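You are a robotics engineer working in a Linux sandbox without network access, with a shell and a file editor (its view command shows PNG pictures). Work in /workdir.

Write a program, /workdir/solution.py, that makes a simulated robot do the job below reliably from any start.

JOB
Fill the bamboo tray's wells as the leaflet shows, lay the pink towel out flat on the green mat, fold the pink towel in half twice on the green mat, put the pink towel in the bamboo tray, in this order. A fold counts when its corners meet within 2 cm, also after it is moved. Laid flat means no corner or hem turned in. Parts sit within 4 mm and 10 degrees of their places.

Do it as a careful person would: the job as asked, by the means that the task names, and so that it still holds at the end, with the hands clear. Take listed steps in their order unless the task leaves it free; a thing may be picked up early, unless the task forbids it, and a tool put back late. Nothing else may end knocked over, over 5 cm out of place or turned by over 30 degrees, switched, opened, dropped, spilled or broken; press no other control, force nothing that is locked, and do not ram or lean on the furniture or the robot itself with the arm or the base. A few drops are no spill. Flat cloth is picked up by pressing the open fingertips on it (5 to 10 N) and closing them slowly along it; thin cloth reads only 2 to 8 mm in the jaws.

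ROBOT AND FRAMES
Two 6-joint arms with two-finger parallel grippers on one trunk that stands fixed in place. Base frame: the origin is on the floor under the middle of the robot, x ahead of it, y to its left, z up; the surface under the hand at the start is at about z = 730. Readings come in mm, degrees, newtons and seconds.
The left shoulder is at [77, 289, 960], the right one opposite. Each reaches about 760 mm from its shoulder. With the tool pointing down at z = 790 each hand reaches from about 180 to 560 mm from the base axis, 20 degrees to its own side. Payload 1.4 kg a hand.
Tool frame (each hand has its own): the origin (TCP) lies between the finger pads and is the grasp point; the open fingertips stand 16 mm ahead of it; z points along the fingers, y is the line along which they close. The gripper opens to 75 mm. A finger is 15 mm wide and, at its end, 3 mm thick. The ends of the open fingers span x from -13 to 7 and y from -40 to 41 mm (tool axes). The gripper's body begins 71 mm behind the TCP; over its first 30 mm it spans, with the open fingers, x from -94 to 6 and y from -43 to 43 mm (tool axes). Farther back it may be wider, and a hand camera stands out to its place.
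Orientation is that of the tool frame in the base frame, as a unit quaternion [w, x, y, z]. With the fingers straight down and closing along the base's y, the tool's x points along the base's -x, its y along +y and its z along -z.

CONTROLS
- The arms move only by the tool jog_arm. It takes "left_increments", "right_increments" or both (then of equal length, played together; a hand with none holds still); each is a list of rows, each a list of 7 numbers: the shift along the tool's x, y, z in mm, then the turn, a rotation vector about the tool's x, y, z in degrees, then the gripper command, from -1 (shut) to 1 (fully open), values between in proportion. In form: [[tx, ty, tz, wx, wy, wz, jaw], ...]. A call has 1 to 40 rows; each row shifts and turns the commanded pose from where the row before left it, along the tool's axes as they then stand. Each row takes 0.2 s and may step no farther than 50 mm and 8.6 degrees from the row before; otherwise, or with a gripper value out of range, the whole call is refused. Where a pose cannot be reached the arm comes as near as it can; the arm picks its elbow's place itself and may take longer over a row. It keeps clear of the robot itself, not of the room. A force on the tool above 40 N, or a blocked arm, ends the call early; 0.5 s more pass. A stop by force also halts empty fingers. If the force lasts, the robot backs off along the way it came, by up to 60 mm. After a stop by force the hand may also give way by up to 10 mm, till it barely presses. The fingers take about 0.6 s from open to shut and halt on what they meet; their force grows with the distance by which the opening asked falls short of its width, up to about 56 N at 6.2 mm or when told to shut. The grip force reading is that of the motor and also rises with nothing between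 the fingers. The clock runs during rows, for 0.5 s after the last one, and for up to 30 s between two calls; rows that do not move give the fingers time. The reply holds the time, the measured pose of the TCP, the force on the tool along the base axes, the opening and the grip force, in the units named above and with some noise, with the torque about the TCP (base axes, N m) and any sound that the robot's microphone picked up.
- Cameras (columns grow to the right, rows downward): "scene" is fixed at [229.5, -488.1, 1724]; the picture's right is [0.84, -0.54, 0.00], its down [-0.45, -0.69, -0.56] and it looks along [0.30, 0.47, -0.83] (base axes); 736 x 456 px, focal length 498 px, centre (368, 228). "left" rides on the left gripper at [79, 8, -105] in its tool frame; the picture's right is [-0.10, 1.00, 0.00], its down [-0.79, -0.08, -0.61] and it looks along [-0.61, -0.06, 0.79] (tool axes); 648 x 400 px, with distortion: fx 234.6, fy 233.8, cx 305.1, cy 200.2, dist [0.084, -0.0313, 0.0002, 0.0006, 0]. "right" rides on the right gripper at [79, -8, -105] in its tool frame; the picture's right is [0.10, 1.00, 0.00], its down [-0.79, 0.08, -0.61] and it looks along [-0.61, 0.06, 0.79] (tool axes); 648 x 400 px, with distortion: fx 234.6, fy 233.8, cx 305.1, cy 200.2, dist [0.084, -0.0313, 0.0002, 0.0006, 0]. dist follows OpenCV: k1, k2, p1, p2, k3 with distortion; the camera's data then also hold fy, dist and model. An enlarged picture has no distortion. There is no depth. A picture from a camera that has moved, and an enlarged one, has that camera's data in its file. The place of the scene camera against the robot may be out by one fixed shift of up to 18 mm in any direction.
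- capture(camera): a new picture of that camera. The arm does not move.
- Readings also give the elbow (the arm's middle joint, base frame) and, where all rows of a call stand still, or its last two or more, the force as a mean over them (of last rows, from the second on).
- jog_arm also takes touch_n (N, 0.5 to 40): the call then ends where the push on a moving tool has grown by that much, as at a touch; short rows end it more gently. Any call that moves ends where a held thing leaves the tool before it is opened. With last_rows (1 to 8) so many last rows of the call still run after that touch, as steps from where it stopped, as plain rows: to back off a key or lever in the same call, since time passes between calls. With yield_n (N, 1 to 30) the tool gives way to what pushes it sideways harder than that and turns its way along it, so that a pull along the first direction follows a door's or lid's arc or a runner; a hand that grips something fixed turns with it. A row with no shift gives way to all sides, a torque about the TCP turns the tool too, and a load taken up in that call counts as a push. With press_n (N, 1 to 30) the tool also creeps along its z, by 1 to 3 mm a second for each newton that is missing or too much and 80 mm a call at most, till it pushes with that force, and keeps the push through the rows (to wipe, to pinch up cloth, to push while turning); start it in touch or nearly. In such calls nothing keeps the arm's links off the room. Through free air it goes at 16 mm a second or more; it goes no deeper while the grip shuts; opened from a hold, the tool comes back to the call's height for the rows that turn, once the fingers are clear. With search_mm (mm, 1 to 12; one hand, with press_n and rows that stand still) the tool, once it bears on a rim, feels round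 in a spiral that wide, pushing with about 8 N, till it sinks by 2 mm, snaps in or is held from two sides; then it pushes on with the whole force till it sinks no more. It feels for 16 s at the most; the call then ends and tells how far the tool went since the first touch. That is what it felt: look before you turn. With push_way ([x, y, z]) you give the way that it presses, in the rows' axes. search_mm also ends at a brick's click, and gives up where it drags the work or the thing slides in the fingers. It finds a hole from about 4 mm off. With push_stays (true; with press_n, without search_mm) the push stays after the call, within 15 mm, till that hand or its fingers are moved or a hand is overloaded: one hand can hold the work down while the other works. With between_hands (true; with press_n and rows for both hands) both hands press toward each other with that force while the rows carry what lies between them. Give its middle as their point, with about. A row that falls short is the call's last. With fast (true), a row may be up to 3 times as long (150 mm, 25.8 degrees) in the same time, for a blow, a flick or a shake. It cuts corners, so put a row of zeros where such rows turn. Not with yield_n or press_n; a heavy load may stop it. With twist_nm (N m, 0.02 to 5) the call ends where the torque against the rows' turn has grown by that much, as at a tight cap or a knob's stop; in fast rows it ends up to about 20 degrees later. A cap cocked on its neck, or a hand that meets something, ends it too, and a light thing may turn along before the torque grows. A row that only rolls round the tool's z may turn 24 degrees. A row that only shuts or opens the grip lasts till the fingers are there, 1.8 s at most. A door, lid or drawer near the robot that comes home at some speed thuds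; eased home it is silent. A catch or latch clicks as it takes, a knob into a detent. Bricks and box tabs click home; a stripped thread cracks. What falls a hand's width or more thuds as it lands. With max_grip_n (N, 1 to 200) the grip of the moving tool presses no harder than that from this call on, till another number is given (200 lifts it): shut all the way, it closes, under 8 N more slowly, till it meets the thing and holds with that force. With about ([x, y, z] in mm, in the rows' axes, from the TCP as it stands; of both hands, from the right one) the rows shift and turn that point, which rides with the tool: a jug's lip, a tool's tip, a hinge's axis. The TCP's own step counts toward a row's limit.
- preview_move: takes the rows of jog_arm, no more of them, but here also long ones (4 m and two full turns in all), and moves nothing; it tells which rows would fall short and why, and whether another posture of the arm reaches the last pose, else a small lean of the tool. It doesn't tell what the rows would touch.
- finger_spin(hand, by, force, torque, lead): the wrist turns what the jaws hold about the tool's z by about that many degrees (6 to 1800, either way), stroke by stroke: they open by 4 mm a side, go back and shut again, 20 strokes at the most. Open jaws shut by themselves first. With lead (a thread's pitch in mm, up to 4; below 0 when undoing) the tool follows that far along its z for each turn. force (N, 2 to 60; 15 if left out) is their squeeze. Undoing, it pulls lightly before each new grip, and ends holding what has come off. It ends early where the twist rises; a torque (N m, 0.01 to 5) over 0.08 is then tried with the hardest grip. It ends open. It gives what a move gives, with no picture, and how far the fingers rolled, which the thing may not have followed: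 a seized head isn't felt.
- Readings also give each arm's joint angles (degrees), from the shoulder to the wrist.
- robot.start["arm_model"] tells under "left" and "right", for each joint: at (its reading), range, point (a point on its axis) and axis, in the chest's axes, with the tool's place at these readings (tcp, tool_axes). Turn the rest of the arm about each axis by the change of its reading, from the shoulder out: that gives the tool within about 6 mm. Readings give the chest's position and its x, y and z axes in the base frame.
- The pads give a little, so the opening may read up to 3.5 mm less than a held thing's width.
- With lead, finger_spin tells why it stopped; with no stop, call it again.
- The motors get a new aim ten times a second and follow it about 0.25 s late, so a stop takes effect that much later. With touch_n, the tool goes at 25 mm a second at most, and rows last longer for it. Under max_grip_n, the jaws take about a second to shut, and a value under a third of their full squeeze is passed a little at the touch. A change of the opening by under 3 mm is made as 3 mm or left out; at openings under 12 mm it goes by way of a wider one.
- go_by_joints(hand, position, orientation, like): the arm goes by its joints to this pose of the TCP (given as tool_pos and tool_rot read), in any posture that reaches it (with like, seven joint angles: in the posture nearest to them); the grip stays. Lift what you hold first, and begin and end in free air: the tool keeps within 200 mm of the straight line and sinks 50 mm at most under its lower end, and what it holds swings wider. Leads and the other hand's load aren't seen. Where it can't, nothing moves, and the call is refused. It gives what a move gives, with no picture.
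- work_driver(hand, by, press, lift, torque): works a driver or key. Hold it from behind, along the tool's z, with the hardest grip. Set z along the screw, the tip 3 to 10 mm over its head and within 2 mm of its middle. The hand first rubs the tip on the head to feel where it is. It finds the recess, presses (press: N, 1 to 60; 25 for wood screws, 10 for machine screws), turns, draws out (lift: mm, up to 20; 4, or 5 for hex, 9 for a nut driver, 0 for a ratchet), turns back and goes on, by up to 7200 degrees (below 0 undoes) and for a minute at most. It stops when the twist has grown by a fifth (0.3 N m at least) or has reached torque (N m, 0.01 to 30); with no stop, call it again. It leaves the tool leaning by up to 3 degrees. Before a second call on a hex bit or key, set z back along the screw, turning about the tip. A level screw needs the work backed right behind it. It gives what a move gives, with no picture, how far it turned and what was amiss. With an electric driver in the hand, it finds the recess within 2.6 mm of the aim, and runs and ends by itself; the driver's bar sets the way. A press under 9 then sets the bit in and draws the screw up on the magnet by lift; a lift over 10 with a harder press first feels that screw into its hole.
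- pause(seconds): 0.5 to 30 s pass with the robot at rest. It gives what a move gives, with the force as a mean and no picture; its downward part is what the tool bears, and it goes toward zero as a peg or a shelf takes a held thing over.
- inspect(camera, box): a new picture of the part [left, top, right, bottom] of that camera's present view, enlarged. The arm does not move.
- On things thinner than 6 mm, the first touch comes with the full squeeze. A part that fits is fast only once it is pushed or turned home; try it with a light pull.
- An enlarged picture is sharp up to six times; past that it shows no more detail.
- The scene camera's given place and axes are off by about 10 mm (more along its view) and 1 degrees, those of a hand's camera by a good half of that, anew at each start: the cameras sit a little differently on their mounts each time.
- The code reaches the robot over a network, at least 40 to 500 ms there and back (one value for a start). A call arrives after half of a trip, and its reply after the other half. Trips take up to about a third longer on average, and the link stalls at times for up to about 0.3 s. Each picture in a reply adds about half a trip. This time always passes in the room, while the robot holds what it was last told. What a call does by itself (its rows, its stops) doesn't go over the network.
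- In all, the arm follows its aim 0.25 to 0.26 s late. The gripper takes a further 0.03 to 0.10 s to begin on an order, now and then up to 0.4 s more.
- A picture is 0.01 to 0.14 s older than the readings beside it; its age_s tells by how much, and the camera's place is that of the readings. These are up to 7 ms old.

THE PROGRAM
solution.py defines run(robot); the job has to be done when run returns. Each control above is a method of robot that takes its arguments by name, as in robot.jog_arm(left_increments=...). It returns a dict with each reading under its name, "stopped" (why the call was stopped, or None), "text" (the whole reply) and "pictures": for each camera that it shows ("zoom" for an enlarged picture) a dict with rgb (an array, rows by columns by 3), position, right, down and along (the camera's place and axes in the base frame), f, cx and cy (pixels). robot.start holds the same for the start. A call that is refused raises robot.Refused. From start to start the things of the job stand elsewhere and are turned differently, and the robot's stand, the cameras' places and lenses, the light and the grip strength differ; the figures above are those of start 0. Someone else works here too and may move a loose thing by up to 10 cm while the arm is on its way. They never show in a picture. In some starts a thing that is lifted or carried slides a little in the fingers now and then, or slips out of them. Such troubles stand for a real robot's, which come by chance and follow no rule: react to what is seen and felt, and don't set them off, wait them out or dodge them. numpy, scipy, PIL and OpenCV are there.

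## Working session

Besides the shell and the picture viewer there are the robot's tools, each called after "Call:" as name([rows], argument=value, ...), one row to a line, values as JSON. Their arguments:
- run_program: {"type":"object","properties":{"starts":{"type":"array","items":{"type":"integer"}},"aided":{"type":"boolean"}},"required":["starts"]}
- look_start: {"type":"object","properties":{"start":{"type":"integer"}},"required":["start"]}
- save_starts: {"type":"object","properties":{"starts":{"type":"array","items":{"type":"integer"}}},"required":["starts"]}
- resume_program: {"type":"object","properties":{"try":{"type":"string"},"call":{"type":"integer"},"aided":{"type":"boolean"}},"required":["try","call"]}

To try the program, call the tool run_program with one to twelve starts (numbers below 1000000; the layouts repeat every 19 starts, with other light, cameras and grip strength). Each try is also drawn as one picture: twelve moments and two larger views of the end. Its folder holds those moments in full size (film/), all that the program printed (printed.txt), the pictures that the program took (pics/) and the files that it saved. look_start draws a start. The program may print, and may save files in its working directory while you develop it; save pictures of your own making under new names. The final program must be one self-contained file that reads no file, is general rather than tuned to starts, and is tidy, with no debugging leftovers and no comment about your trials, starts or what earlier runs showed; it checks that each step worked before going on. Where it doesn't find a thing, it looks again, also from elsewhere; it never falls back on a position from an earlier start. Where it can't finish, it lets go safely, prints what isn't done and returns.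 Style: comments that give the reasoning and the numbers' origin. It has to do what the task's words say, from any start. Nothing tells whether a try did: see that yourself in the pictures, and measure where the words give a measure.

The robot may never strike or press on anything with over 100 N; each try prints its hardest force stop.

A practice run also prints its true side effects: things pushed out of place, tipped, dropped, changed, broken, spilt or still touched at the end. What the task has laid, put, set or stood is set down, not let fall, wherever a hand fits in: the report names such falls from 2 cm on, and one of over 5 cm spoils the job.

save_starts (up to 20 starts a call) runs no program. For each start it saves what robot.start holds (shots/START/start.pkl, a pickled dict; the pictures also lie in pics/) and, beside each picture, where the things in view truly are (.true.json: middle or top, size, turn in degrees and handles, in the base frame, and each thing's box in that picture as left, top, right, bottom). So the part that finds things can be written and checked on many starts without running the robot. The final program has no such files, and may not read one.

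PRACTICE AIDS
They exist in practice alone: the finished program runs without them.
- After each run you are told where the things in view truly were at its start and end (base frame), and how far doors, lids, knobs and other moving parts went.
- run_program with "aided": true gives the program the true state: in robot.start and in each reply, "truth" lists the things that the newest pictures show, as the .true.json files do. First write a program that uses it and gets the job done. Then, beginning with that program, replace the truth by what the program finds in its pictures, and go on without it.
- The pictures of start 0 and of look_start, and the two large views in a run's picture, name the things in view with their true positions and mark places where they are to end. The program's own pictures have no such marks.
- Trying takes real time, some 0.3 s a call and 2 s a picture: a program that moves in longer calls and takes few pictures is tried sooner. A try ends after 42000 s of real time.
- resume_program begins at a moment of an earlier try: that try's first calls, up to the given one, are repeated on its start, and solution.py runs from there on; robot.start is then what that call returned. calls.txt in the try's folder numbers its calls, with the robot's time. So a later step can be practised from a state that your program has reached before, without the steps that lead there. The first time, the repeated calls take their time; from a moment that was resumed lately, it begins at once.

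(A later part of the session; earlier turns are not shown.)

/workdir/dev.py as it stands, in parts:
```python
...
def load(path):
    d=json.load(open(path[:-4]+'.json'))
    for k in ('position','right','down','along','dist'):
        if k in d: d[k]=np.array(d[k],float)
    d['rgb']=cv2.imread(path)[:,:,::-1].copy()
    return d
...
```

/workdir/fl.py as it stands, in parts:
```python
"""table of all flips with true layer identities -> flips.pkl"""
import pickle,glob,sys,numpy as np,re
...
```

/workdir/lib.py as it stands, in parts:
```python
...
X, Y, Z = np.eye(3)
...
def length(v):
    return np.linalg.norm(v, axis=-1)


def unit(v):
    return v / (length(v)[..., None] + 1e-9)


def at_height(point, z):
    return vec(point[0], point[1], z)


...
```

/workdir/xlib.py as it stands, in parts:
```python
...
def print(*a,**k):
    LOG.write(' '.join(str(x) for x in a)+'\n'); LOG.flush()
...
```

Call:
run_program(starts=[78,79,80,81,82,83,84,85,87,88,90,96], aided=true)

```text
start 78: the program ran to its end; ended at 1230 s after 645 calls; force stops 0; side effects: none; picture: runs/105_start78/film.png
truly, at the start (base frame, mm): base coat bottle middle [435.0, -405.0, 772.0], turned -90.0 degrees; colour coat bottle middle [370.0, -355.0, 772.0], turned -90.0 degrees; gloss coat bottle middle [305.0, -305.0, 772.0], turned -90.0 degrees; nail oil bottle middle [440.0, -305.0, 772.0], turned -90.0 degrees; sanding block middle [300.0, -403.0, 772.0], turned -90.0 degrees; pink towel middle [510.0, 143.0, 754.0], its own corners [[581.0, 228.0, 733.0], [466.0, 157.0, 733.0], [403.0, 98.0, 735.0], [661.0, 161.0, 738.0]], 28% lying open; green mat top [510.0, -35.0, 730.0], turned 90.0 degrees; bamboo tray top [373.0, -355.0, 735.0], turned -90.0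 degrees; bamboo tray middle [400.0, -355.0, 743.0], turned -90.0 degrees; swatch stick middle [474.0, -568.0, 748.0], turned 89.0 degrees; swatch stick middle [508.0, -568.0, 748.0], turned 90.0 degrees; swatch stick middle [541.0, -568.0, 748.0], turned 91.0 degrees; swatch stick middle [579.0, -568.0, 748.0], turned 89.0 degrees; stick rest middle [560.0, -570.0, 737.0], turned -90.0 degrees; leaflet middle [699.0, -78.0, 863.0], turned -85.0 degrees; swatch stick middle [613.0, -568.0, 748.0], turned 90.0 degrees
truly, at the end (base frame, mm): base coat bottle middle [536.0, -278.0, 775.0], turned -90.0 degrees; colour coat bottle middle [537.0, -317.0, 775.0], turned -90.0 degrees; gloss coat bottle middle [537.0, -357.0, 775.0], turned -90.0 degrees; nail oil bottle middle [537.0, -398.0, 775.0], turned -90.0 degrees; sanding block middle [536.0, -435.0, 775.0], turned -89.0 degrees; pink towel middle [376.0, -355.0, 747.0], its own corners [[477.0, -288.0, 744.0], [471.0, -284.0, 749.0], [463.0, -282.0, 755.0], [469.0, -290.0, 738.0]], 26% lying open; green mat top [510.0, -35.0, 730.0], turned 90.0 degrees; bamboo tray top [374.0, -355.0, 735.0], turned -90.0 degrees; bamboo tray middle [400.0, -355.0, 743.0], turned -90.0 degrees; swatch stick middle [474.0, -568.0, 748.0], turned 89.0 degrees; swatch stick middle [508.0, -568.0, 748.0], turned 90.0 degrees; swatch stick middle [541.0, -568.0, 748.0], turned 91.0 degrees; stick rest middle [560.0, -570.0, 737.0], turned -90.0 degrees; swatch stick middle [579.0, -568.0, 748.0], turned 89.0 degrees
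The job is done.

start 79: the program ran to its end; ended at 1794 s after 868 calls; force stops 0; side effects: none; picture: runs/105_start79/film.png
truly, at the start (base frame, mm): base coat bottle middle [485.0, -405.0, 772.0], turned -90.0 degrees; colour coat bottle middle [420.0, -355.0, 772.0], turned -90.0 degrees; gloss coat bottle middle [355.0, -305.0, 772.0], turned -90.0 degrees; nail oil bottle middle [490.0, -305.0, 772.0], turned -90.0 degrees; sanding block middle [350.0, -403.0, 772.0], turned -90.0 degrees; pink towel middle [564.0, 188.0, 754.0], its own corners [[634.0, 271.0, 733.0], [517.0, 205.0, 734.0], [454.0, 159.0, 733.0], [714.0, 190.0, 733.0]], 27% lying open; green mat top [560.0, -35.0, 730.0], turned 90.0 degrees; bamboo tray top [423.0, -355.0, 735.0], turned -90.0 degrees; swatch stick middle [524.0, -568.0, 748.0], turned 89.0 degrees; bamboo tray middle [450.0, -355.0, 743.0], turned -90.0 degrees; swatch stick middle [558.0, -568.0, 748.0], turned 90.0 degrees; swatch stick middle [591.0, -568.0, 748.0], turned 91.0 degrees
truly, at the end (base frame, mm): base coat bottle middle [587.0, -278.0, 775.0], turned -90.0 degrees; colour coat bottle middle [587.0, -316.0, 775.0], turned -90.0 degrees; gloss coat bottle middle [587.0, -357.0, 775.0], turned -90.0 degrees; nail oil bottle middle [587.0, -397.0, 775.0], turned -90.0 degrees; sanding block middle [586.0, -434.0, 775.0], turned -90.0 degrees; pink towel middle [440.0, 149.0, 733.0], its own corners [[587.0, 345.0, 734.0], [573.0, -55.0, 737.0], [298.0, -55.0, 733.0], [319.0, 362.0, 733.0]], 100% lying open; green mat top [560.0, -35.0, 730.0], turned 90.0 degrees; bamboo tray top [424.0, -355.0, 735.0], turned -90.0 degrees; bamboo tray middle [450.0, -355.0, 743.0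], turned -90.0 degrees; swatch stick middle [524.0, -568.0, 748.0], turned 89.0 degrees; swatch stick middle [558.0, -568.0, 748.0], turned 90.0 degrees; swatch stick middle [591.0, -568.0, 748.0], turned 91.0 degrees
Not done: the towel is not folded and in the tray (the towel does not come to lie as it should).

start 80: the program ran to its end; ended at 1300 s after 641 calls; force stops 1, the hardest at 45 N; side effects: none; picture: runs/105_start80/film.png
truly, at the start (base frame, mm): base coat bottle middle [378.0, -283.0, 772.0], turned -175.0 degrees; colour coat bottle middle [422.0, -214.0, 772.0], turned -175.0 degrees; gloss coat bottle middle [466.0, -145.0, 772.0], turned -175.0 degrees; nail oil bottle middle [478.0, -279.0, 772.0], turned -175.0 degrees; sanding block middle [368.0, -149.0, 772.0], turned -175.0 degrees; pink towel middle [493.0, 240.0, 751.0], its own corners [[572.0, 317.0, 733.0], [453.0, 256.0, 732.0], [382.0, 179.0, 733.0], [642.0, 247.0, 733.0]], 29% lying open; green mat top [510.0, 15.0, 730.0], turned 90.0 degrees; bamboo tray top [423.0, -218.0, 735.0], turned -175.0 degrees; bamboo tray middle [425.0, -244.0, 743.0], turned -175.0 degrees; leaflet middle [724.0, 47.0, 863.0], turned -103.0 degrees
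truly, at the end (base frame, mm): base coat bottle middle [515.0, -373.0, 775.0], turned -175.0 degrees; colour coat bottle middle [476.0, -377.0, 775.0], turned -175.0 degrees; gloss coat bottle middle [435.0, -381.0, 775.0], turned -177.0 degrees; nail oil bottle middle [395.0, -384.0, 775.0], turned -175.0 degrees; sanding block middle [358.0, -387.0, 775.0], turned -175.0 degrees; pink towel middle [419.0, -219.0, 748.0], its own corners [[503.0, -296.0, 743.0], [497.0, -320.0, 741.0], [488.0, -305.0, 757.0], [498.0, -300.0, 738.0]], 27% lying open; green mat top [510.0, 15.0, 730.0], turned 90.0 degrees; bamboo tray top [423.0, -218.0, 735.0], turned -175.0 degrees; bamboo tray middle [425.0, -244.0, 743.0], turned -175.0 degrees; swatch stick middle [474.0, -518.0, 748.0], turned 89.0 degrees; swatch stick middle [508.0, -518.0, 748.0], turned 90.0 degrees; swatch stick middle [541.0, -518.0, 748.0], turned 91.0 degrees; stick rest middle [560.0, -520.0, 737.0], turned -90.0 degrees; swatch stick middle [579.0, -518.0, 748.0], turned 89.0 degrees; swatch stick middle [613.0, -518.0, 748.0], turned 90.0 degrees
A move was broken off (an arm was stopped on its way: stopped in row 10 (right hand): the force on the tool passed its limit at 45 N (the readings are from after the stop); the commanded pose is now the measured one); the next look shows what has come of it.
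Not done: the towel is in the tray, but its corners are 25 mm apart.

start 81: the program ran to its end; ended at 1504 s after 810 calls; force stops 0; side effects: none; picture: runs/105_start81/film.png
truly, at the start (base frame, mm): base coat bottle middle [461.0, -335.0, 772.0], turned -175.0 degrees; colour coat bottle middle [506.0, -266.0, 772.0], turned -175.0 degrees; gloss coat bottle middle [550.0, -197.0, 772.0], turned -175.0 degrees; nail oil bottle middle [561.0, -332.0, 772.0], turned -175.0 degrees; sanding block middle [452.0, -200.0, 772.0], turned -175.0 degrees; pink towel middle [548.0, 156.0, 753.0], its own corners [[587.0, 258.0, 733.0], [492.0, 160.0, 733.0], [445.0, 90.0, 733.0], [692.0, 205.0, 734.0]], 28% lying open; green mat top [560.0, -35.0, 730.0], turned 90.0 degrees; bamboo tray top [506.0, -270.0, 735.0], turned -175.0 degrees; swatch stick middle [524.0, -568.0, 748.0], turned 89.0 degrees; swatch stick middle [558.0, -568.0, 748.0], turned 90.0 degrees; swatch stick middle [591.0, -568.0, 748.0], turned 91.0 degrees; bamboo tray middle [508.0, -296.0, 743.0], turned -175.0 degrees; stick rest middle [610.0, -570.0, 737.0], turned -90.0 degrees; swatch stick middle [629.0, -568.0, 748.0], turned 89.0 degrees; fan stand middle [575.0, -785.0, 762.0], turned -90.0 degrees; swatch stick middle [663.0, -568.0, 748.0], turned 90.0 degrees
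truly, at the end (base frame, mm): base coat bottle middle [597.0, -426.0, 775.0], turned -176.0 degrees; colour coat bottle middle [558.0, -429.0, 775.0], turned -175.0 degrees; gloss coat bottle middle [516.0, -432.0, 775.0], turned -177.0 degrees; nail oil bottle middle [476.0, -435.0, 775.0], turned -178.0 degrees; sanding block middle [439.0, -438.0, 775.0], turned -174.0 degrees; pink towel middle [439.0, 133.0, 742.0], its own corners [[402.0, 38.0, 751.0], [385.0, 33.0, 734.0], [393.0, 23.0, 738.0], [378.0, 22.0, 745.0]], 26% lying open; green mat top [560.0, -35.0, 730.0], turned 90.0 degrees; bamboo tray top [506.0, -270.0, 735.0], turned -175.0 degrees; bamboo tray middle [508.0, -296.0, 743.0], turned -175.0 degrees; swatch stick middle [524.0, -568.0, 748.0], turned 89.0 degrees; swatch stick middle [558.0, -568.0, 748.0], turned 90.0 degrees; swatch stick middle [591.0, -568.0, 748.0], turned 91.0 degrees
Not done: the towel is not folded and in the tray (the towel does not come to lie as it should).

start 82: the program ran to its end; ended at 1587 s after 852 calls; force stops 0; side effects: none; picture: runs/105_start82/film.png
truly, at the start (base frame, mm): base coat bottle middle [535.0, -405.0, 772.0], turned -90.0 degrees; colour coat bottle middle [470.0, -355.0, 772.0], turned -90.0 degrees; gloss coat bottle middle [405.0, -305.0, 772.0], turned -90.0 degrees; nail oil bottle middle [540.0, -305.0, 772.0], turned -90.0 degrees; sanding block middle [400.0, -403.0, 772.0], turned -90.0 degrees; pink towel middle [584.0, 148.0, 753.0], its own corners [[656.0, 228.0, 733.0], [540.0, 166.0, 733.0], [472.0, 119.0, 733.0], [735.0, 155.0, 733.0]], 28% lying open; green mat top [610.0, -35.0, 730.0], turned 90.0 degrees; bamboo tray top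 [473.0, -355.0, 735.0], turned -90.0 degrees; bamboo tray middle [500.0, -355.0, 743.0], turned -90.0 degrees; swatch stick middle [574.0, -568.0, 748.0], turned 89.0 degrees; swatch stick middle [608.0, -568.0, 748.0], turned 90.0 degrees
truly, at the end (base frame, mm): base coat bottle middle [636.0, -277.0, 775.0], turned -91.0 degrees; colour coat bottle middle [637.0, -317.0, 775.0], turned -90.0 degrees; gloss coat bottle middle [636.0, -357.0, 775.0], turned -90.0 degrees; nail oil bottle middle [636.0, -398.0, 775.0], turned -90.0 degrees; sanding block middle [636.0, -435.0, 775.0], turned -90.0 degrees; pink towel middle [432.0, 242.0, 743.0], its own corners [[378.0, 361.0, 745.0], [362.0, 337.0, 739.0], [373.0, 338.0, 733.0], [392.0, 340.0, 750.0]], 26% lying open; green mat top [610.0, -35.0, 730.0], turned 90.0 degrees; bamboo tray top [474.0, -355.0, 735.0], turned -90.0 degrees; bamboo tray middle [500.0, -355.0, 743.0], turned -90.0 degrees; swatch stick middle [574.0, -568.0, 748.0], turned 89.0 degrees
Not done: the towel is not folded and in the tray (the towel does not come to lie as it should).

start 83: the program ran to its end; ended at 1150 s after 631 calls; force stops 0; side effects: none; picture: runs/105_start83/film.png
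truly, at the start (base frame, mm): base coat bottle middle [501.0, -246.0, 772.0], turned -76.0 degrees; colour coat bottle middle [426.0, -213.0, 772.0], turned -76.0 degrees; gloss coat bottle middle [351.0, -181.0, 772.0], turned -76.0 degrees; nail oil bottle middle [481.0, -147.0, 772.0], turned -76.0 degrees; sanding block middle [370.0, -277.0, 772.0], turned -76.0 degrees; pink towel middle [501.0, 300.0, 754.0], its own corners [[580.0, 366.0, 733.0], [452.0, 322.0, 733.0], [381.0, 274.0, 733.0], [647.0, 277.0, 737.0]], 26% lying open; green mat top [560.0, 65.0, 730.0], turned 90.0 degrees; bamboo tray top [429.0, -212.0, 735.0], turned -76.0 degrees; swatch stick middle [524.0, -468.0, 748.0], turned 89.0 degrees; swatch stick middle [558.0, -468.0, 748.0], turned 90.0 degrees; swatch stick middle [592.0, -468.0, 748.0], turned 91.0 degrees; bamboo tray middle [455.0, -206.0, 743.0], turned -76.0 degrees; stick rest middle [610.0, -470.0, 737.0], turned -90.0 degrees; swatch stick middle [629.0, -468.0, 748.0], turned 89.0 degrees; fan stand middle [575.0, -685.0, 762.0], turned -90.0 degrees
truly, at the end (base frame, mm): base coat bottle middle [568.0, -97.0, 775.0], turned -75.0 degrees; colour coat bottle middle [576.0, -136.0, 775.0], turned -76.0 degrees; gloss coat bottle middle [588.0, -174.0, 775.0], turned -76.0 degrees; nail oil bottle middle [596.0, -212.0, 775.0], turned -76.0 degrees; sanding block middle [606.0, -249.0, 775.0], turned -76.0 degrees; pink towel middle [431.0, -212.0, 747.0], its own corners [[505.0, -115.0, 742.0], [510.0, -118.0, 749.0], [499.0, -126.0, 759.0], [500.0, -123.0, 738.0]], 26% lying open; green mat top [560.0, 65.0, 730.0], turned 90.0 degrees; bamboo tray top [429.0, -212.0, 735.0], turned -76.0 degrees; swatch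 stick middle [524.0, -468.0, 748.0], turned 89.0 degrees; swatch stick middle [558.0, -468.0, 748.0], turned 90.0 degrees; bamboo tray middle [455.0, -206.0, 743.0], turned -76.0 degrees; swatch stick middle [592.0, -468.0, 748.0], turned 91.0 degrees; stick rest middle [610.0, -470.0, 737.0], turned -90.0 degrees; swatch stick middle [629.0, -468.0, 748.0], turned 89.0 degrees
The job is done.

start 84: the program ran to its end; ended at 1464 s after 665 calls; force stops 0; side effects: none; picture: runs/105_start84/film.png
truly, at the start (base frame, mm): base coat bottle middle [435.0, -128.0, 772.0], turned 161.0 degrees; colour coat bottle middle [504.0, -83.0, 772.0], turned 161.0 degrees; gloss coat bottle middle [572.0, -37.0, 772.0], turned 161.0 degrees; nail oil bottle middle [528.0, -165.0, 772.0], turned 161.0 degrees; sanding block middle [481.0, -1.0, 772.0], turned 161.0 degrees; pink towel middle [535.0, 327.0, 752.0], its own corners [[610.0, 407.0, 733.0], [486.0, 353.0, 734.0], [418.0, 314.0, 733.0], [691.0, 312.0, 734.0]], 29% lying open; green mat top [560.0, 115.0, 730.0], turned 90.0 degrees; bamboo tray top [503.0, -86.0, 735.0], turned 161.0 degrees; swatch stick middle [524.0, -418.0, 748.0], turned 89.0 degrees; swatch stick middle [558.0, -418.0, 748.0], turned 90.0 degrees; swatch stick middle [591.0, -418.0, 748.0], turned 91.0 degrees; stick rest middle [610.0, -420.0, 737.0], turned -90.0 degrees; swatch stick middle [629.0, -418.0, 748.0], turned 89.0 degrees; bamboo tray middle [494.0, -111.0, 743.0], turned 161.0 degrees; fan stand middle [575.0, -635.0, 762.0], turned -90.0 degrees; swatch stick middle [663.0, -418.0, 748.0], turned 90.0 degrees
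truly, at the end (base frame, mm): base coat bottle middle [525.0, -265.0, 775.0], turned 161.0 degrees; colour coat bottle middle [486.0, -252.0, 775.0], turned 161.0 degrees; gloss coat bottle middle [448.0, -240.0, 775.0], turned 161.0 degrees; nail oil bottle middle [411.0, -226.0, 775.0], turned 161.0 degrees; sanding block middle [375.0, -215.0, 775.0], turned 161.0 degrees; pink towel middle [509.0, -88.0, 748.0], its own corners [[544.0, -192.0, 757.0], [537.0, -197.0, 738.0], [540.0, -212.0, 740.0], [544.0, -199.0, 751.0]], 26% lying open; green mat top [560.0, 115.0, 730.0], turned 90.0 degrees; bamboo tray top [503.0, -86.0, 735.0], turned 161.0 degrees; swatch stick middle [524.0, -418.0, 748.0], turned 89.0 degrees; swatch stick middle [558.0, -418.0, 748.0], turned 90.0 degrees; swatch stick middle [591.0, -418.0, 748.0], turned 91.0 degrees; bamboo tray middle [494.0, -111.0, 743.0], turned 161.0 degrees; stick rest middle [610.0, -420.0, 737.0], turned -90.0 degrees; swatch stick middle [629.0, -418.0, 748.0], turned 89.0 degrees
Not done: the towel is in the tray, but its corners are 20 mm apart.

start 85: the program ran to its end; ended at 1280 s after 673 calls; force stops 0; side effects: none; picture: runs/105_start85/film.png
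truly, at the start (base frame, mm): base coat bottle middle [435.0, -355.0, 772.0], turned -90.0 degrees; colour coat bottle middle [370.0, -305.0, 772.0], turned -90.0 degrees; gloss coat bottle middle [305.0, -255.0, 772.0], turned -90.0 degrees; nail oil bottle middle [440.0, -255.0, 772.0], turned -90.0 degrees; sanding block middle [300.0, -353.0, 772.0], turned -90.0 degrees; pink towel middle [430.0, 200.0, 755.0], its own corners [[479.0, 296.0, 733.0], [383.0, 202.0, 733.0], [327.0, 128.0, 733.0], [563.0, 257.0, 733.0]], 27% lying open; green mat top [510.0, 15.0, 730.0], turned 90.0 degrees; bamboo tray top [373.0, -305.0, 735.0], turned -90.0 degrees; bamboo tray middle [400.0, -305.0, 743.0], turned -90.0 degrees; leaflet middle [716.0, -114.0, 863.0], turned -92.0 degrees; swatch stick middle [474.0, -518.0, 748.0], turned 89.0 degrees
truly, at the end (base frame, mm): base coat bottle middle [537.0, -228.0, 775.0], turned -89.0 degrees; colour coat bottle middle [537.0, -268.0, 775.0], turned -90.0 degrees; gloss coat bottle middle [537.0, -307.0, 775.0], turned -90.0 degrees; nail oil bottle middle [536.0, -347.0, 775.0], turned -90.0 degrees; sanding block middle [535.0, -385.0, 775.0], turned -90.0 degrees; pink towel middle [380.0, -307.0, 747.0], its own corners [[483.0, -242.0, 743.0], [480.0, -243.0, 751.0], [467.0, -238.0, 756.0], [475.0, -244.0, 738.0]], 26% lying open; green mat top [510.0, 15.0, 730.0], turned 90.0 degrees; bamboo tray top [374.0, -305.0, 735.0], turned -90.0 degrees; bamboo tray middle [400.0, -305.0, 743.0], turned -90.0 degrees; swatch stick middle [474.0, -518.0, 748.0], turned 89.0 degrees; swatch stick middle [508.0, -518.0, 748.0], turned 90.0 degrees; swatch stick middle [541.0, -518.0, 748.0], turned 91.0 degrees; stick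 rest middle [560.0, -520.0, 737.0], turned -90.0 degrees; swatch stick middle [579.0, -518.0, 748.0], turned 89.0 degrees; swatch stick middle [613.0, -518.0, 748.0], turned 90.0 degrees
The job is done.

start 87: the program ran to its end; ended at 1486 s after 801 calls; force stops 0; side effects: none; picture: runs/105_start87/film.png
truly, at the start (base frame, mm): base coat bottle middle [435.0, -255.0, 772.0], turned -90.0 degrees; colour coat bottle middle [370.0, -205.0, 772.0], turned -90.0 degrees; gloss coat bottle middle [305.0, -155.0, 772.0], turned -90.0 degrees; nail oil bottle middle [440.0, -155.0, 772.0], turned -90.0 degrees; sanding block middle [300.0, -253.0, 772.0], turned -90.0 degrees; pink towel middle [481.0, 291.0, 751.0], its own corners [[549.0, 379.0, 733.0], [456.0, 306.0, 733.0], [372.0, 226.0, 734.0], [632.0, 309.0, 739.0]], 30% lying open; green mat top [510.0, 115.0, 730.0], turned 90.0 degrees; bamboo tray top [374.0, -205.0, 735.0], turned -90.0 degrees; swatch stick middle [474.0, -418.0, 748.0], turned 89.0 degrees; swatch stick middle [508.0, -418.0, 748.0], turned 90.0 degrees; swatch stick middle [542.0, -418.0, 748.0], turned 91.0 degrees; stick rest middle [560.0, -420.0, 737.0], turned -90.0 degrees; bamboo tray middle [400.0, -205.0, 743.0], turned -90.0 degrees; swatch stick middle [579.0, -418.0, 748.0], turned 89.0 degrees; fan stand middle [525.0, -635.0, 762.0], turned -90.0 degrees; swatch stick middle [613.0, -418.0, 748.0], turned 90.0 degrees
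truly, at the end (base frame, mm): base coat bottle middle [537.0, -127.0, 775.0], turned -90.0 degrees; colour coat bottle middle [537.0, -167.0, 775.0], turned -85.0 degrees; gloss coat bottle middle [536.0, -208.0, 775.0], turned -90.0 degrees; nail oil bottle middle [537.0, -247.0, 775.0], turned -90.0 degrees; sanding block middle [537.0, -286.0, 775.0], turned -90.0 degrees; pink towel middle [374.0, -209.0, 747.0], its own corners [[469.0, -147.0, 738.0], [462.0, -144.0, 756.0], [477.0, -147.0, 750.0], [482.0, -144.0, 744.0]], 26% lying open; green mat top [510.0, 115.0, 730.0], turned 90.0 degrees; bamboo tray top [374.0, -205.0, 735.0], turned -90.0 degrees; swatch stick middle [474.0, -418.0, 748.0], turned 89.0 degrees; swatch stick middle [508.0, -418.0, 748.0], turned 90.0 degrees; bamboo tray middle [400.0, -205.0, 743.0], turned -90.0 degrees; swatch stick middle [542.0, -418.0, 748.0], turned 91.0 degrees; stick rest middle [560.0, -420.0, 737.0], turned -90.0 degrees; swatch stick middle [579.0, -418.0, 748.0], turned 89.0 degrees; fan stand middle [525.0, -635.0, 762.0], turned -90.0 degrees; swatch stick middle [613.0, -418.0, 748.0], turned 90.0 degrees
The job is done.

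start 88: the program ran to its end; ended at 1462 s after 792 calls; force stops 0; side effects: none; picture: runs/105_start88/film.png
truly, at the start (base frame, mm): base coat bottle middle [448.0, -383.0, 772.0], turned -88.0 degrees; colour coat bottle middle [381.0, -336.0, 772.0], turned -88.0 degrees; gloss coat bottle middle [314.0, -289.0, 772.0], turned -88.0 degrees; nail oil bottle middle [449.0, -283.0, 772.0], turned -88.0 degrees; sanding block middle [313.0, -387.0, 772.0], turned -88.0 degrees; pink towel middle [432.0, 149.0, 752.0], its own corners [[501.0, 236.0, 733.0], [386.0, 165.0, 733.0], [324.0, 108.0, 734.0], [585.0, 154.0, 733.0]], 28% lying open; green mat top [510.0, -35.0, 730.0], turned 90.0 degrees; bamboo tray top [385.0, -336.0, 735.0], turned -88.0 degrees; bamboo tray middle [411.0, -335.0, 743.0], turned -88.0 degrees; swatch stick middle [474.0, -568.0, 748.0], turned 89.0 degrees; leaflet middle [742.0, -97.0, 863.0], turned -78.0 degrees; swatch stick middle [508.0, -568.0, 748.0], turned 90.0 degrees
truly, at the end (base frame, mm): base coat bottle middle [543.0, -252.0, 775.0], turned -87.0 degrees; colour coat bottle middle [545.0, -291.0, 775.0], turned -88.0 degrees; gloss coat bottle middle [547.0, -331.0, 775.0], turned -88.0 degrees; nail oil bottle middle [549.0, -372.0, 775.0], turned -88.0 degrees; sanding block middle [551.0, -410.0, 775.0], turned -87.0 degrees; pink towel middle [385.0, -326.0, 747.0], its own corners [[492.0, -267.0, 750.0], [490.0, -263.0, 745.0], [485.0, -269.0, 738.0], [479.0, -273.0, 757.0]], 26% lying open; green mat top [510.0, -35.0, 730.0], turned 90.0 degrees; bamboo tray top [385.0, -336.0, 735.0], turned -88.0 degrees; bamboo tray middle [411.0, -335.0, 743.0], turned -88.0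 degrees; swatch stick middle [474.0, -568.0, 748.0], turned 89.0 degrees; swatch stick middle [508.0, -568.0, 748.0], turned 90.0 degrees; swatch stick middle [541.0, -568.0, 748.0], turned 91.0 degrees; stick rest middle [560.0, -570.0, 737.0], turned -90.0 degrees; swatch stick middle [579.0, -568.0, 748.0], turned 89.0 degrees
The job is done.

start 90: the program ran to its end; ended at 1390 s after 668 calls; force stops 0; side effects: none; picture: runs/105_start90/film.png
truly, at the start (base frame, mm): base coat bottle middle [435.0, -205.0, 772.0], turned -90.0 degrees; colour coat bottle middle [370.0, -155.0, 772.0], turned -90.0 degrees; gloss coat bottle middle [305.0, -105.0, 772.0], turned -90.0 degrees; nail oil bottle middle [440.0, -105.0, 772.0], turned -90.0 degrees; sanding block middle [300.0, -203.0, 772.0], turned -90.0 degrees; pink towel middle [470.0, 363.0, 754.0], its own corners [[526.0, 454.0, 733.0], [417.0, 374.0, 733.0], [367.0, 295.0, 733.0], [621.0, 391.0, 733.0]], 28% lying open; green mat top [510.0, 165.0, 730.0], turned 90.0 degrees; bamboo tray top [374.0, -155.0, 735.0], turned -90.0 degrees; swatch stick middle [474.0, -368.0, 748.0], turned 89.0 degrees; swatch stick middle [508.0, -368.0, 748.0], turned 90.0 degrees; swatch stick middle [542.0, -368.0, 748.0], turned 91.0 degrees; stick rest middle [560.0, -370.0, 737.0], turned -90.0 degrees; swatch stick middle [579.0, -368.0, 748.0], turned 89.0 degrees; fan stand middle [525.0, -585.0, 762.0], turned -90.0 degrees; bamboo tray middle [400.0, -155.0, 743.0], turned -90.0 degrees; swatch stick middle [613.0, -368.0, 748.0], turned 90.0 degrees
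truly, at the end (base frame, mm): base coat bottle middle [536.0, -77.0, 775.0], turned -90.0 degrees; colour coat bottle middle [537.0, -117.0, 775.0], turned -90.0 degrees; gloss coat bottle middle [537.0, -158.0, 775.0], turned -90.0 degrees; nail oil bottle middle [537.0, -198.0, 775.0], turned -89.0 degrees; sanding block middle [535.0, -234.0, 775.0], turned -90.0 degrees; pink towel middle [372.0, -155.0, 749.0], its own corners [[455.0, -77.0, 744.0], [474.0, -80.0, 745.0], [464.0, -82.0, 753.0], [456.0, -82.0, 738.0]], 26% lying open; green mat top [510.0, 165.0, 730.0], turned 90.0 degrees; bamboo tray top [374.0, -155.0, 735.0], turned -90.0 degrees; swatch stick middle [474.0, -368.0, 748.0], turned 89.0 degrees; swatch stick middle [508.0, -368.0, 748.0], turned 90.0 degrees; swatch stick middle [542.0, -368.0, 748.0], turned 91.0 degrees; bamboo tray middle [400.0, -155.0, 743.0], turned -90.0 degrees; stick rest middle [560.0, -370.0, 737.0], turned -90.0 degrees; swatch stick middle [579.0, -368.0, 748.0], turned 89.0 degrees; fan stand middle [525.0, -585.0, 762.0], turned -90.0 degrees; swatch stick middle [613.0, -368.0, 748.0], turned 90.0 degrees
The job is done.

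start 96: the program ran to its end; ended at 1443 s after 717 calls; force stops 0; side effects: none; picture: runs/105_start96/film.png
truly, at the start (base frame, mm): base coat bottle middle [385.0, -205.0, 772.0], turned -90.0 degrees; colour coat bottle middle [320.0, -155.0, 772.0], turned -90.0 degrees; gloss coat bottle middle [255.0, -105.0, 772.0], turned -90.0 degrees; nail oil bottle middle [390.0, -105.0, 772.0], turned -90.0 degrees; sanding block middle [250.0, -203.0, 772.0], turned -90.0 degrees; pink towel middle [406.0, 389.0, 754.0], its own corners [[463.0, 478.0, 733.0], [352.0, 400.0, 733.0], [303.0, 321.0, 733.0], [552.0, 417.0, 733.0]], 27% lying open; green mat top [460.0, 165.0, 730.0], turned 90.0 degrees; bamboo tray top [324.0, -155.0, 735.0], turned -90.0 degrees; bamboo tray middle [350.0, -155.0, 743.0], turned -90.0 degrees; swatch stick middle [424.0, -368.0, 748.0], turned 89.0 degrees; swatch stick middle [458.0, -368.0, 748.0], turned 90.0 degrees; leaflet middle [697.0, 117.0, 863.0], turned -89.0 degrees; swatch stick middle [492.0, -368.0, 748.0], turned 91.0 degrees
truly, at the end (base frame, mm): base coat bottle middle [487.0, -77.0, 775.0], turned -90.0 degrees; colour coat bottle middle [486.0, -118.0, 775.0], turned -90.0 degrees; gloss coat bottle middle [487.0, -157.0, 775.0], turned -91.0 degrees; nail oil bottle middle [487.0, -197.0, 775.0], turned -89.0 degrees; sanding block middle [486.0, -236.0, 775.0], turned -90.0 degrees; pink towel middle [327.0, -144.0, 748.0], its own corners [[427.0, -101.0, 757.0], [424.0, -93.0, 738.0], [426.0, -82.0, 740.0], [444.0, -91.0, 743.0]], 26% lying open; green mat top [460.0, 165.0, 730.0], turned 90.0 degrees; bamboo tray top [324.0, -155.0, 735.0], turned -90.0 degrees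; swatch stick middle [424.0, -368.0, 748.0], turned 89.0 degrees; swatch stick middle [458.0, -368.0, 748.0], turned 90.0 degrees; swatch stick middle [492.0, -368.0, 748.0], turned 91.0 degrees; stick rest middle [510.0, -370.0, 737.0], turned -90.0 degrees; swatch stick middle [529.0, -368.0, 748.0], turned 89.0 degrees; bamboo tray middle [350.0, -155.0, 743.0], turned -90.0 degrees; fan stand middle [475.0, -585.0, 762.0], turned -90.0 degrees; swatch stick middle [563.0, -368.0, 748.0], turned 90.0 degrees
A move was broken off (the way is out of the right arm's reach); the next look shows what has come of it.
Not done: the towel is in the tray, but its corners are 20 mm apart.
```

```bash
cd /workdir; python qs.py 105
```

```text
5_78 36 T 65 Oslip 39 H 50 O 83 I 113* |F 2,-11 1,-12 d12 |U 1,-11 5,-6 -8,-1 m14 g13.9 |B 1,-11 5,-6 -12,-3 m18 |T 4,-11 9,-10 -5,-3 m16 g15.7 ||undo3.8 41 I 60 64 O 111 O 115* |F 2,-7 7,-2 d9 |U 1,-7 2,-4 -10,-1 m12 g12.2 |B 0,-7 1,-5 -12,-4 m13 |T 8,-2 2,-6 -6,-8 m15 g15.2
5_79 31 T 70 O 115* |F 1,-10 6,-7 d18 |U 1,-10 -4,4 10,3 m16 g15.8 |B 1,-9 -9,-1 9,1 m19 |T 21,-18 34,-9 21,-8 m35 g35.2 ||undo3.7 45 48 48 H 52 O 76 I 93 I 97 I 101 100 I 101 I 106 H 38 I 42 Oslip 35 T 35 H 48 I 105 O
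5_80 33 T 59 O 109 O 113* |F 1,-12 3,-9 d10 |U 0,-12 -9,-10 -18,-2 m20 g20.1 ||undo3.8 54 Islip ! 85 I(27,100)slip 55 H 66 O 83 O(27,100) 80 I 106 O 114* |F -1,-6 5,-6 d30 |U -1,-5 23,9 0,14 m28 g27.8 |B -2,-6 22,5 -2,10 m27 |T 20,3 -4,-5 4,10 m25 g24.7
5_81 33 T 61 O(50,27) 114* |F 3,-10 5,-7 d14 |U 4,-9 -11,-14 -17,-9 m21 g21.0 ||undo2.3 25 T 49 O 77 O(100,100) 62 O(100,27) 74 H 52 O 72 O(100,100) 67 H 63 H 64 H 48 H 54 O 77 I 86 I(27,100) 98 O 100 I 114* |F -1,-9 -1,-14 d19 |U -2,-12 12,-5 -10,0 m23 g22.6
5_82 33 T 59 I 57 H 62 H 41 I 45 I(100,100) 39 H 46 H 60 H 45 I 77 I(100,100) 68 H 56 56 O 68 I 73 70 H 38 H 30 H 33 H 54 O 79 I 112* |F 1,-23 0,-10 d18 |U -1,-11 23,5 2,19 m30
5_83 30 T 65 O 116* |F 2,-8 6,-14 d11 |U 2,-7 -5,-1 -11,11 m22 g22.2 ||undo3.5 55 I 114* |F 2,-7 -3,-13 d18 |U 19,3 -2,-12 2,9 m26 g25.8 ||undo3.5 43 44 I 68 O 114* |F -2,-9 5,-8 d9 |U -2,-9 3,0 -12,2 m15 g15.1 |B -3,-10 2,-2 -18,-3 m19 |T 7,-6 11,-2 -2,3 m14 g13.6
5_84 35 T 64 O 114* Islip 63 H 63 H 62 H 49 H 49 O 89 H 59 O 115* |F 3,-10 -4,14 d17 |U 2,-10 10,-1 -7,7 m19 g19.2 ||undo3.6 55 I 114* |F 4,-7 1,-10 d17 |U 1,-10 -10,-5 -16,0 m20 g19.7 |B 0,-10 -11,-6 -19,-3 m20 |T 13,-8 0,-7 -7,-5 m20 g20.4
5_85 30 T 56 O 114* |F 2,-7 5,-4 d12 |U 1,-6 4,-1 -10,-2 m14 g14.0 |B 1,-7 3,-3 -15,-4 m18 |T 12,-8 13,-10 -2,-15 m16 g16.4 ||undo4.8 52 I 62 O 114* |F 0,-9 3,-6 d10 |U 0,-8 0,0 -34,2 m35 g35.4 ||undo3.7 52 I 67 I 107 O 114* |F -2,-8 1,-3 d8 |U -2,-7 -7,-2 -22,-3 m22 g22.2 |B -2,-8 -8,-3 -23,-3 m24 |T 8,-2 5,-1 -8,-6 m16 g16.5
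5_87 36 T 64 Oslip 35 H 33 H 43 O 68 I 114* |F 1,-5 5,-17 d23 |U 0,-4 23,6 6,17 m25 g25.1 ||undo3.8 42 I 78 O(27,50) 112 I 113* |F 3,-13 2,-10 d11 |U 2,-10 -3,-6 -10,5 m19 g19.2 ||undo3.8 45 I 86 O(27,50) 114* |F 1,-5 5,-9 d13 |U 1,-6 -4,-3 -12,3 m16 g15.8 |B 1,-6 -5,-3 -22,-2 m24 |T 13,-3 8,0 -7,-3 m20 g20.0
5_88 33 T 59 H 52 I 76 O 115* |F 1,-8 -1,-5 d6 |U -2,-5 -2,0 -14,6 m16 g16.3 |B -2,-5 -2,0 -18,3 m19 |T 4,-4 2,3 -10,11 m21 g20.5 ||undo3.8 49 I 78 O 113* |F 2,-10 -1,-6 d14 |U -1,-6 7,10 -4,15 m21 g21.2 ||undo4.8 53 I 60 O 64 I 71 O 71 I 112* |F -2,-7 0,-10 d13 |U -2,-7 4,1 -8,7 m15 g15.2 |B -2,-6 3,1 -11,4 m14 |T 5,-6 7,-2 -6,4 m15 g14.9
5_90 32 T 62 O 115* |F 4,-7 7,-6 d13 |U 4,-7 -3,-5 -10,2 m16 g16.1 |B 3,-8 -4,-4 -14,-1 m18 |T -12,6 -4,0 -9,4 m13 g13.0 ||undo3.6 43 I(27,75) 62 O 115* |F 3,-6 -1,-8 d16 |U -3,-9 16,7 -4,10 m25 g25.5 ||undo3.6 41 I 78 O(27,50) 116* |F -2,-6 5,-6 d22 |U -1,-5 20,2 7,5 m22 g22.5 |B -2,-5 19,0 7,2 m22 |T -1,-5 18,-3 8,0 m19 g19.2
5_96 31 T 63 O 117* |F -5,18 2,-12 d12 |U 2,-12 8,-5 -5,11 m25 g24.7 ||undo3.8 47 I 98 ! 102 O 115* |F -1,15 2,-12 d26 |U 1,-12 26,-1 8,9 m28 g27.7 ||undo3.8 49 I 113* |F -1,-13 6,-10 d15 |U -2,-13 8,1 -5,7 m20 g20.2 ||undo2.4 49 I 114* |F 5,-6 -1,-18 d22 |U -4,-16 22,1 3,7 m31 g30.8 |B -3,-16 21,1 0,4 m30 |T 2,-11 20,-2 3,8 m20 g20.1
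```

```bash
cd /workdir; cat fl.py; python fl.py 095 101 102 104 105 | tail -2; cat > t81.py <<'E'
import pickle,numpy as np
from lib import *
np.set_printoptions(suppress=True,linewidth=200,precision=0)
R=pickle.load(open('flips.pkl','rb')); T=[]
for d in R:
    B,S,E,U=(d[k][d['idx']] for k in 'BSEU'); al=unit(at_height(B[0]+B[1]-B[2]-B[3],0)); A=np.stack([al,np.cross(al,Z)]).T
    t0=d['t0']; m=lambda X:(X[2]+X[3]-X[0]-X[1])/2@A
    mx=max(length((a-b)[:2]) for a in U for b in U)
    T.append((tuple(int(i) for i in d['idx']),((B[0]+B[1]-S[0]-S[1])/2@A)[0],f"{d['run'][2:].replace('start','')}{'b' if d['back'] else ' '} in3 {(t0-B[2])@A} F {(B[1]-B[0])@A}{(B[2]-B[3])@A} w{d['w0']:.1f} mid {m(U)} 3-4 {(U[2]-U[3])@A} m{mx:.0f}".replace('. ',' ').replace('.]',']').replace('[ ','[').replace('  ',' ')))
for i,dr,s in sorted(T): print(''.join(map(str,i)),f'{dr:.0f}',s)
E
python t81.py
```

```text
"""table of all flips with true layer identities -> flips.pkl"""
import pickle,glob,sys,numpy as np,re
from lib import *
def corners(k):
    for t in k['truth'] or []:
        if t['name']=='pink towel' and 'own_corners' in t: return np.array(t['own_corners'],float)
def matc(k):
    for t in k['truth']:
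        if t['name']=='green mat' and 'top' in t: return np.array(t['top'],float)
def cal(k,mat): return to_base(mat,corners(k)-at_height(matc(k),0))
def rows(runs):
  out=[]
  for r in runs:
    for f in sorted(glob.glob(f'runs/{r}_*/kept.pkl')):
        K=pickle.load(open(f,'rb')); log=open(f.replace('kept.pkl','log.txt')).read().split('\n')
        for i,k in enumerate(K):
            if k['tag']!='unrolled': continue
            si=next(j for j in range(i,-1,-1) if K[j]['tag']=='shut'); s=K[si]
            b=next(x for x in K[si::-1] if x['tag']=='cloth'); e=next(x for x in K[i::-1] if x['tag']=='end')
            mat=k['state'][Calibration.MAT]; B,S,E,U=(cal(x,mat) for x in(b,s,e,k))
            o=np.argsort(B[:,1]); R,L=o[:2],o[2:]
            hem={0:1,1:0,2:3,3:2}
            L1,L2=sorted(L,key=lambda j:B[j,2]+U[j,2]+E[j,2]+B[hem[j],2]-0.3*U[hem[j],2]); L4,L3=hem[L1],hem[L2]
            d=dict(run=f.split('/')[1],n=k['n'],B=B,S=S,E=E,U=U,idx=[L1,L2,L3,L4],t0=s['tip'],w0=s['width'],te=e['tip'],we=e['width'])
            d['back']=any(x['tag']=='end' for x in K[max(0,si-14):si] if x['n']>s['n']-45)
            nxt=next((j for j in range(i+1,len(K)) if K[j]['tag']=='unrolled'),len(K))
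            fr=next((j for j in range(i,nxt) if K[j]['tag']=='free'),None)
            if fr is not None:
                sj=next(j for j in range(fr,-1,-1) if K[j]['tag']=='shut'); cj=next(j for j in range(sj,-1,-1) if K[j]['tag']=='cloth')
                d.update(T=cal(K[fr],mat),P=cal(K[cj],mat),PS=cal(K[sj],mat),tp=K[sj]['tip'],wp=K[sj]['width'],outP=K[cj]['outline'])
                tj=next((j for j in range(fr,nxt) if K[j]['tag']=='cloth'),None)
                if tj: d.update(T2=cal(K[tj],mat),outT=K[tj]['outline'])
            uj=next((j for j in range(i,nxt) if K[j]['tag']=='cloth'),None)
            if uj: d.update(outU=K[uj]['outline'],U2=cal(K[uj],mat))
            d['outB']=b['outline']; out.append(d)
  return out
if __name__=='__main__':
    R=rows(sys.argv[1:]); pickle.dump(R,open('flips.pkl','wb')); print(len(R))
91
0321 9 2_50 in3 [34 51] F [-0 -7][-1 -18] w10.4 mid [-8 12] 3-4 [14 -15] m27
0321 10 5_87 in3 [34 51] F [1 -5][5 -9] w10.8 mid [-8 3] 3-4 [8 -6] m16
0321 15 4_64b in3 [40 35] F [2 19][-2 14] w8.8 mid [4 -0] 3-4 [-12 13] m19
0321 17 5_88 in3 [31 50] F [-1 -6][ 2 -10] w9.0 mid [2 15] 3-4 [11 -5] m21
0321 21 5_87 in3 [28 57] F [1 -5][ 5 -17] w8.4 mid [15 13] 3-4 [17 -11] m25
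1230 6 2_55 in3 [24 61] F [-3 -9][-0 -14] w8.1 mid [15 -2] 3-4 [22 4] m28
1230 11 2_47 in3 [33 52] F [-6 -14][ 0 -14] w10.8 mid [-12 -0] 3-4 [19 -8] m25
1230 12 2_54 in3 [31 55] F [-1 -12][3 -8] w8.2 mid [-13  3] 3-4 [9 -5] m20
1230 12 4_70 in3 [31 48] F [1 -9][7 -4] w7.8 mid [-6 -6] 3-4 [16 2] m18
1230 12 4_67 in3 [28 53] F [5 -9][ 8 -11] w9.9 mid [-9 -12] 3-4 [7 -6] m19
1230 12 4_73 in3 [27 56] F [5 -8][7 -9] w8.8 mid [-10 -2] 3-4 [7 -7] m17
1230 13 5_85 in3 [28 50] F [-0 -9][3 -6] w9.7 mid [-17  5] 3-4 [34 -2] m35
1230 13 4_71 in3 [29 54] F [4 -8][ 5 -11] w7.7 mid [-5 3] 3-4 [9 -5] m14
1230 13 5_84 in3 [30 53] F [ 1 -10][4 -7] w7.8 mid [-13  3] 3-4 [6 -5] m20
1230 13 2_45 in3 [26 56] F [-3 -10][3 -7] w8.2 mid [1 8] 3-4 [13 -2] m15
1230 14 5_78 in3 [30 55] F [ 1 -12][ 2 -11] w8.0 mid [-2 2] 3-4 [13 -5] m14
1230 16 1_40 in3 [26 51] F [ 3 -11][9 -8] w8.4 mid [-6 -5] 3-4 [16 -1] m16
1230 18 1_39 in3 [32 57] F [-4 -10][2 -6] w10.0 mid [19 2] 3-4 [18 -1] m30
1230 19 1_38 in3 [36 52] F [-1 -14][ 2 -10] w11.7 mid [7 -9] 3-4 [ 7 -10] m22
1230 21 5_90 in3 [26 56] F [-1 -8][3 -6] w8.9 mid [7 13] 3-4 [21 -2] m25
1230 22 1_49 in3 [32 53] F [-1 -8][3 -7] w9.3 mid [6 -1] 3-4 [9 -5] m12
1230 22 1_46 in3 [31 56] F [ 1 -13][ 4 -10] w9.8 mid [14 1] 3-4 [14 -8] m23
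1230 22 5_96 in3 [30 56] F [ 2 -12][ 1 -15] w8.5 mid [17 10] 3-4 [18 -9] m28
1230 22 5_96 in3 [25 57] F [-1 -18][5 -6] w7.9 mid [14 12] 3-4 [19 -6] m31
1230 22 1_41 in3 [29 52] F [-3 -22][ 3 -13] w9.6 mid [ 2 -13] 3-4 [20 -7] m28
1230 22 2_53 in3 [29 51] F [-2 -9][4 -6] w8.8 mid [13 20] 3-4 [19 -4] m32
1230 23 5_81 in3 [28 52] F [-1 -14][-1 -9] w8.7 mid [2 3] 3-4 [22 -5] m23
1230 23 5_83 in3 [32 54] F [-3 -13][2 -7] w8.5 mid [12 12] 3-4 [17 -6] m26
1230 26 2_48 in3 [26 50] F [-4 -8][5 -9] w8.5 mid [16 13] 3-4 [21 -7] m31
1230 27 2_50 in3 [27 54] F [1 -7][-1 -13] w8.7 mid [15 11] 3-4 [22 -7] m28
2103 13 5_87 in3 [28 52] F [ 2 -10][ 3 -13] w7.3 mid [-7 5] 3-4 [ 7 -11] m19
2103 14 5_88 in3 [29 52] F [-1 -5][1 -8] w9.0 mid [-7 6] 3-4 [12 -6] m16
2103 16 4_61b in3 [46 46] F [-2 -5][-36 -0] w9.0 mid [28 -7] 3-4 [19 -2] m41
2103 17 5_88 in3 [31 53] F [-2 -7][-0 -10] w8.6 mid [-1 8] 3-4 [12 -6] m15
2103 18 4_69 in3 [29 51] F [-0 -7][ 3 -14] w8.1 mid [-5 8] 3-4 [ 7 -10] m18
2103 20 4_75 in3 [27 53] F [-1 -5][5 -7] w8.4 mid [2 4] 3-4 [15 -7] m17
2103 20 4_77 in3 [25 57] F [-1 -8][-7 -26] w7.6 mid [8 15] 3-4 [19 -9] m24
2103 21 5_82 in3 [30 56] F [-0 -10][ 1 -23] w7.8 mid [13 17] 3-4 [21 -14] m30
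3012 10 5_26 in3 [29 53] F [6 -7][ 8 -17] w6.6 mid [-8 12] 3-4 [ 8 -13] m27
3012 10 4_65 in3 [35 53] F [-2 -15][2 -5] w8.5 mid [-38  1] 3-4 [59 -11] m69
3012 10 5_80 in3 [32 52] F [ 1 -12][3 -9] w9.2 mid [-14 -0] 3-4 [9 -7] m20
3012 10 5_33 in3 [28 54] F [-1 -11][4 -8] w8.6 mid [-5 2] 3-4 [15 -3] m15
3012 10 4_77b in3 [44 35] F [3 -8][-0 -6] w9.2 mid [16 2] 3-4 [13 -0] m24
3012 10 5_20 in3 [27 53] F [-0 -8][ 4 -11] w8.5 mid [-5 5] 3-4 [10 -7] m16
3012 11 5_32 in3 [28 47] F [4 -6][ 9 -13] w7.0 mid [-8 4] 3-4 [ 7 -11] m18
3012 11 2_48 in3 [33 52] F [-0 -9][4 -9] w10.3 mid [-7 5] 3-4 [8 -7] m17
3012 11 5_19 in3 [32 51] F [-1 -11][2 -5] w8.9 mid [-3 4] 3-4 [14 -4] m15
3012 11 4_59 in3 [28 52] F [5 -6][10 -11] w8.7 mid [-11 -9] 3-4 [15 -4] m21
3012 11 5_83 in3 [30 54] F [2 -8][ 6 -14] w7.5 mid [-9 9] 3-4 [ 6 -12] m22
3012 11 1_49 in3 [28 52] F [2 -8][6 -7] w7.3 mid [-10 -2] 3-4 [13 -1] m17
3012 11 5_83 in3 [33 50] F [-2 -9][5 -8] w9.0 mid [-3 6] 3-4 [15 -2] m15
3012 12 4_64 in3 [29 54] F [ 6 -10][8 -7] w8.0 mid [-7 0] 3-4 [8 -5] m16
3012 12 5_96 in3 [25 55] F [ 3 -12][ 5 -18] w8.8 mid [-0 9] 3-4 [13 -16] m25
3012 12 4_59 in3 [32 50] F [-0 -10][5 -6] w9.0 mid [-17 -12] 3-4 [10 -5] m27
3012 12 5_36 in3 [33 52] F [-0 -16][ 2 -12] w8.6 mid [-10  2] 3-4 [ 8 -12] m21
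3012 12 4_67 in3 [27 49] F [7 -4][9 -8] w8.3 mid [-12 -7] 3-4 [6 -4] m18
3012 12 5_85 in3 [28 51] F [-2 -8][1 -3] w8.5 mid [-13  1] 3-4 [15 1] m22
3012 12 2_45 in3 [32 53] F [-1 -21][ 1 -10] w9.0 mid [-7 3] 3-4 [17 -3] m21
3012 12 4_75 in3 [24 51] F [2 -7][8 -2] w8.7 mid [-13 -7] 3-4 [6 -3] m17
3012 12 2_50 in3 [29 52] F [0 -6][4 -8] w10.4 mid [-5 -1] 3-4 [12 -5] m13
3012 13 5_23 in3 [25 47] F [ 4 -11][10 -2] w9.9 mid [-6 -0] 3-4 [6 -3] m13
3012 13 5_81 in3 [30 50] F [ 3 -10][5 -7] w10.3 mid [-16 -7] 3-4 [6 -5] m21
3012 13 2_55 in3 [28 52] F [-1 -8][2 -6] w8.8 mid [-8 -1] 3-4 [17 -2] m17
3012 13 5_78 in3 [26 50] F [2 -7][7 -2] w8.6 mid [-4 1] 3-4 [12 -2] m12
3012 13 4_71 in3 [32 56] F [ 5 -10][4 -5] w9.4 mid [-8 -5] 3-4 [10 -2] m15
3012 13 5_90 in3 [28 55] F [4 -7][7 -6] w9.1 mid [-8 2] 3-4 [7 -6] m16
3012 13 2_55 in3 [29 51] F [-2 -10][3 -8] w8.1 mid [-1 5] 3-4 [17 -5] m18
3012 14 5_27 in3 [26 54] F [3 -7][7 -6] w8.7 mid [-6 8] 3-4 [12 -4] m18
3012 14 4_73 in3 [27 54] F [ 5 -10][8 -6] w8.4 mid [-7 -7] 3-4 [7 -2] m14
3012 14 2_47 in3 [36 46] F [0 -8][ 1 -15] w8.4 mid [-1 -4] 3-4 [13 -9] m16
3012 15 5_85 in3 [29 52] F [2 -7][5 -4] w10.1 mid [-3 2] 3-4 [14 1] m14
3012 15 5_21 in3 [25 47] F [-0 -9][4 -6] w6.4 mid [-109 -12] 3-4 [152 32] m188
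3012 16 2_53 in3 [27 48] F [ 3 -12][ 5 -10] w9.5 mid [-2 1] 3-4 [17 -4] m17
3012 16 4_65 in3 [27 61] F [14 -16][16 -41] w7.6 mid [-3 14] 3-4 [15 -42] m46
3012 16 2_54 in3 [30 53] F [-3 -8][-1 -5] w8.8 mid [-1 2] 3-4 [17 -3] m17
3012 16 4_61b in3 [36 50] F [ 2 -13][2 -7] w9.9 mid [2 -5] 3-4 [13 -4] m16
3012 17 5_84 in3 [27 52] F [ 3 -10][ 4 -14] w8.7 mid [1 8] 3-4 [17 -8] m19
3012 17 5_96 in3 [24 56] F [-1 -13][ 6 -10] w8.5 mid [3 10] 3-4 [13 -6] m20
3012 17 1_44 in3 [36 53] F [ 0 -23][-2 -13] w11.8 mid [4 1] 3-4 [14 -7] m22
3012 18 5_31 in3 [26 51] F [-2 -8][5 -6] w9.7 mid [-4 7] 3-4 [16 -1] m16
3012 18 1_40 in3 [34 46] F [ 1 -11][4 -9] w9.5 mid [15 -0] 3-4 [13 -7] m24
3012 18 5_79 in3 [24 50] F [ 1 -10][6 -7] w9.9 mid [3 8] 3-4 [14 -1] m16
3012 18 1_38 in3 [34 49] F [0 -9][2 -9] w11.6 mid [4 -5] 3-4 [10 -8] m17
3012 20 1_47 in3 [31 50] F [-1 -17][-0 -7] w8.9 mid [-4 -3] 3-4 [19 -5] m20
3012 21 2_53 in3 [24 53] F [-2 -14][3 -9] w8.6 mid [12 2] 3-4 [25 -4] m27
3012 22 1_43 in3 [33 49] F [-1 -13][ 2 -11] w10.8 mid [0 -4] 3-4 [18 -6] m19
3012 24 1_46 in3 [29 53] F [1 -5][5 -5] w9.1 mid [-76  2] 3-4 [25 -14] m90
3012 25 5_90 in3 [25 58] F [-2 -6][5 -6] w8.4 mid [14 6] 3-4 [13 -2] m22
3012 25 2_45 in3 [29 54] F [-5 -15][ 1 -10] w9.5 mid [10 9] 3-4 [23 -4] m28
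3012 25 1_41 in3 [27 53] F [2 -7][7 -5] w8.4 mid [10 -1] 3-4 [14 -0] m18
3012 27 5_80 in3 [25 56] F [-1 -6][5 -6] w7.2 mid [12 14] 3-4 [23 -5] m28
```

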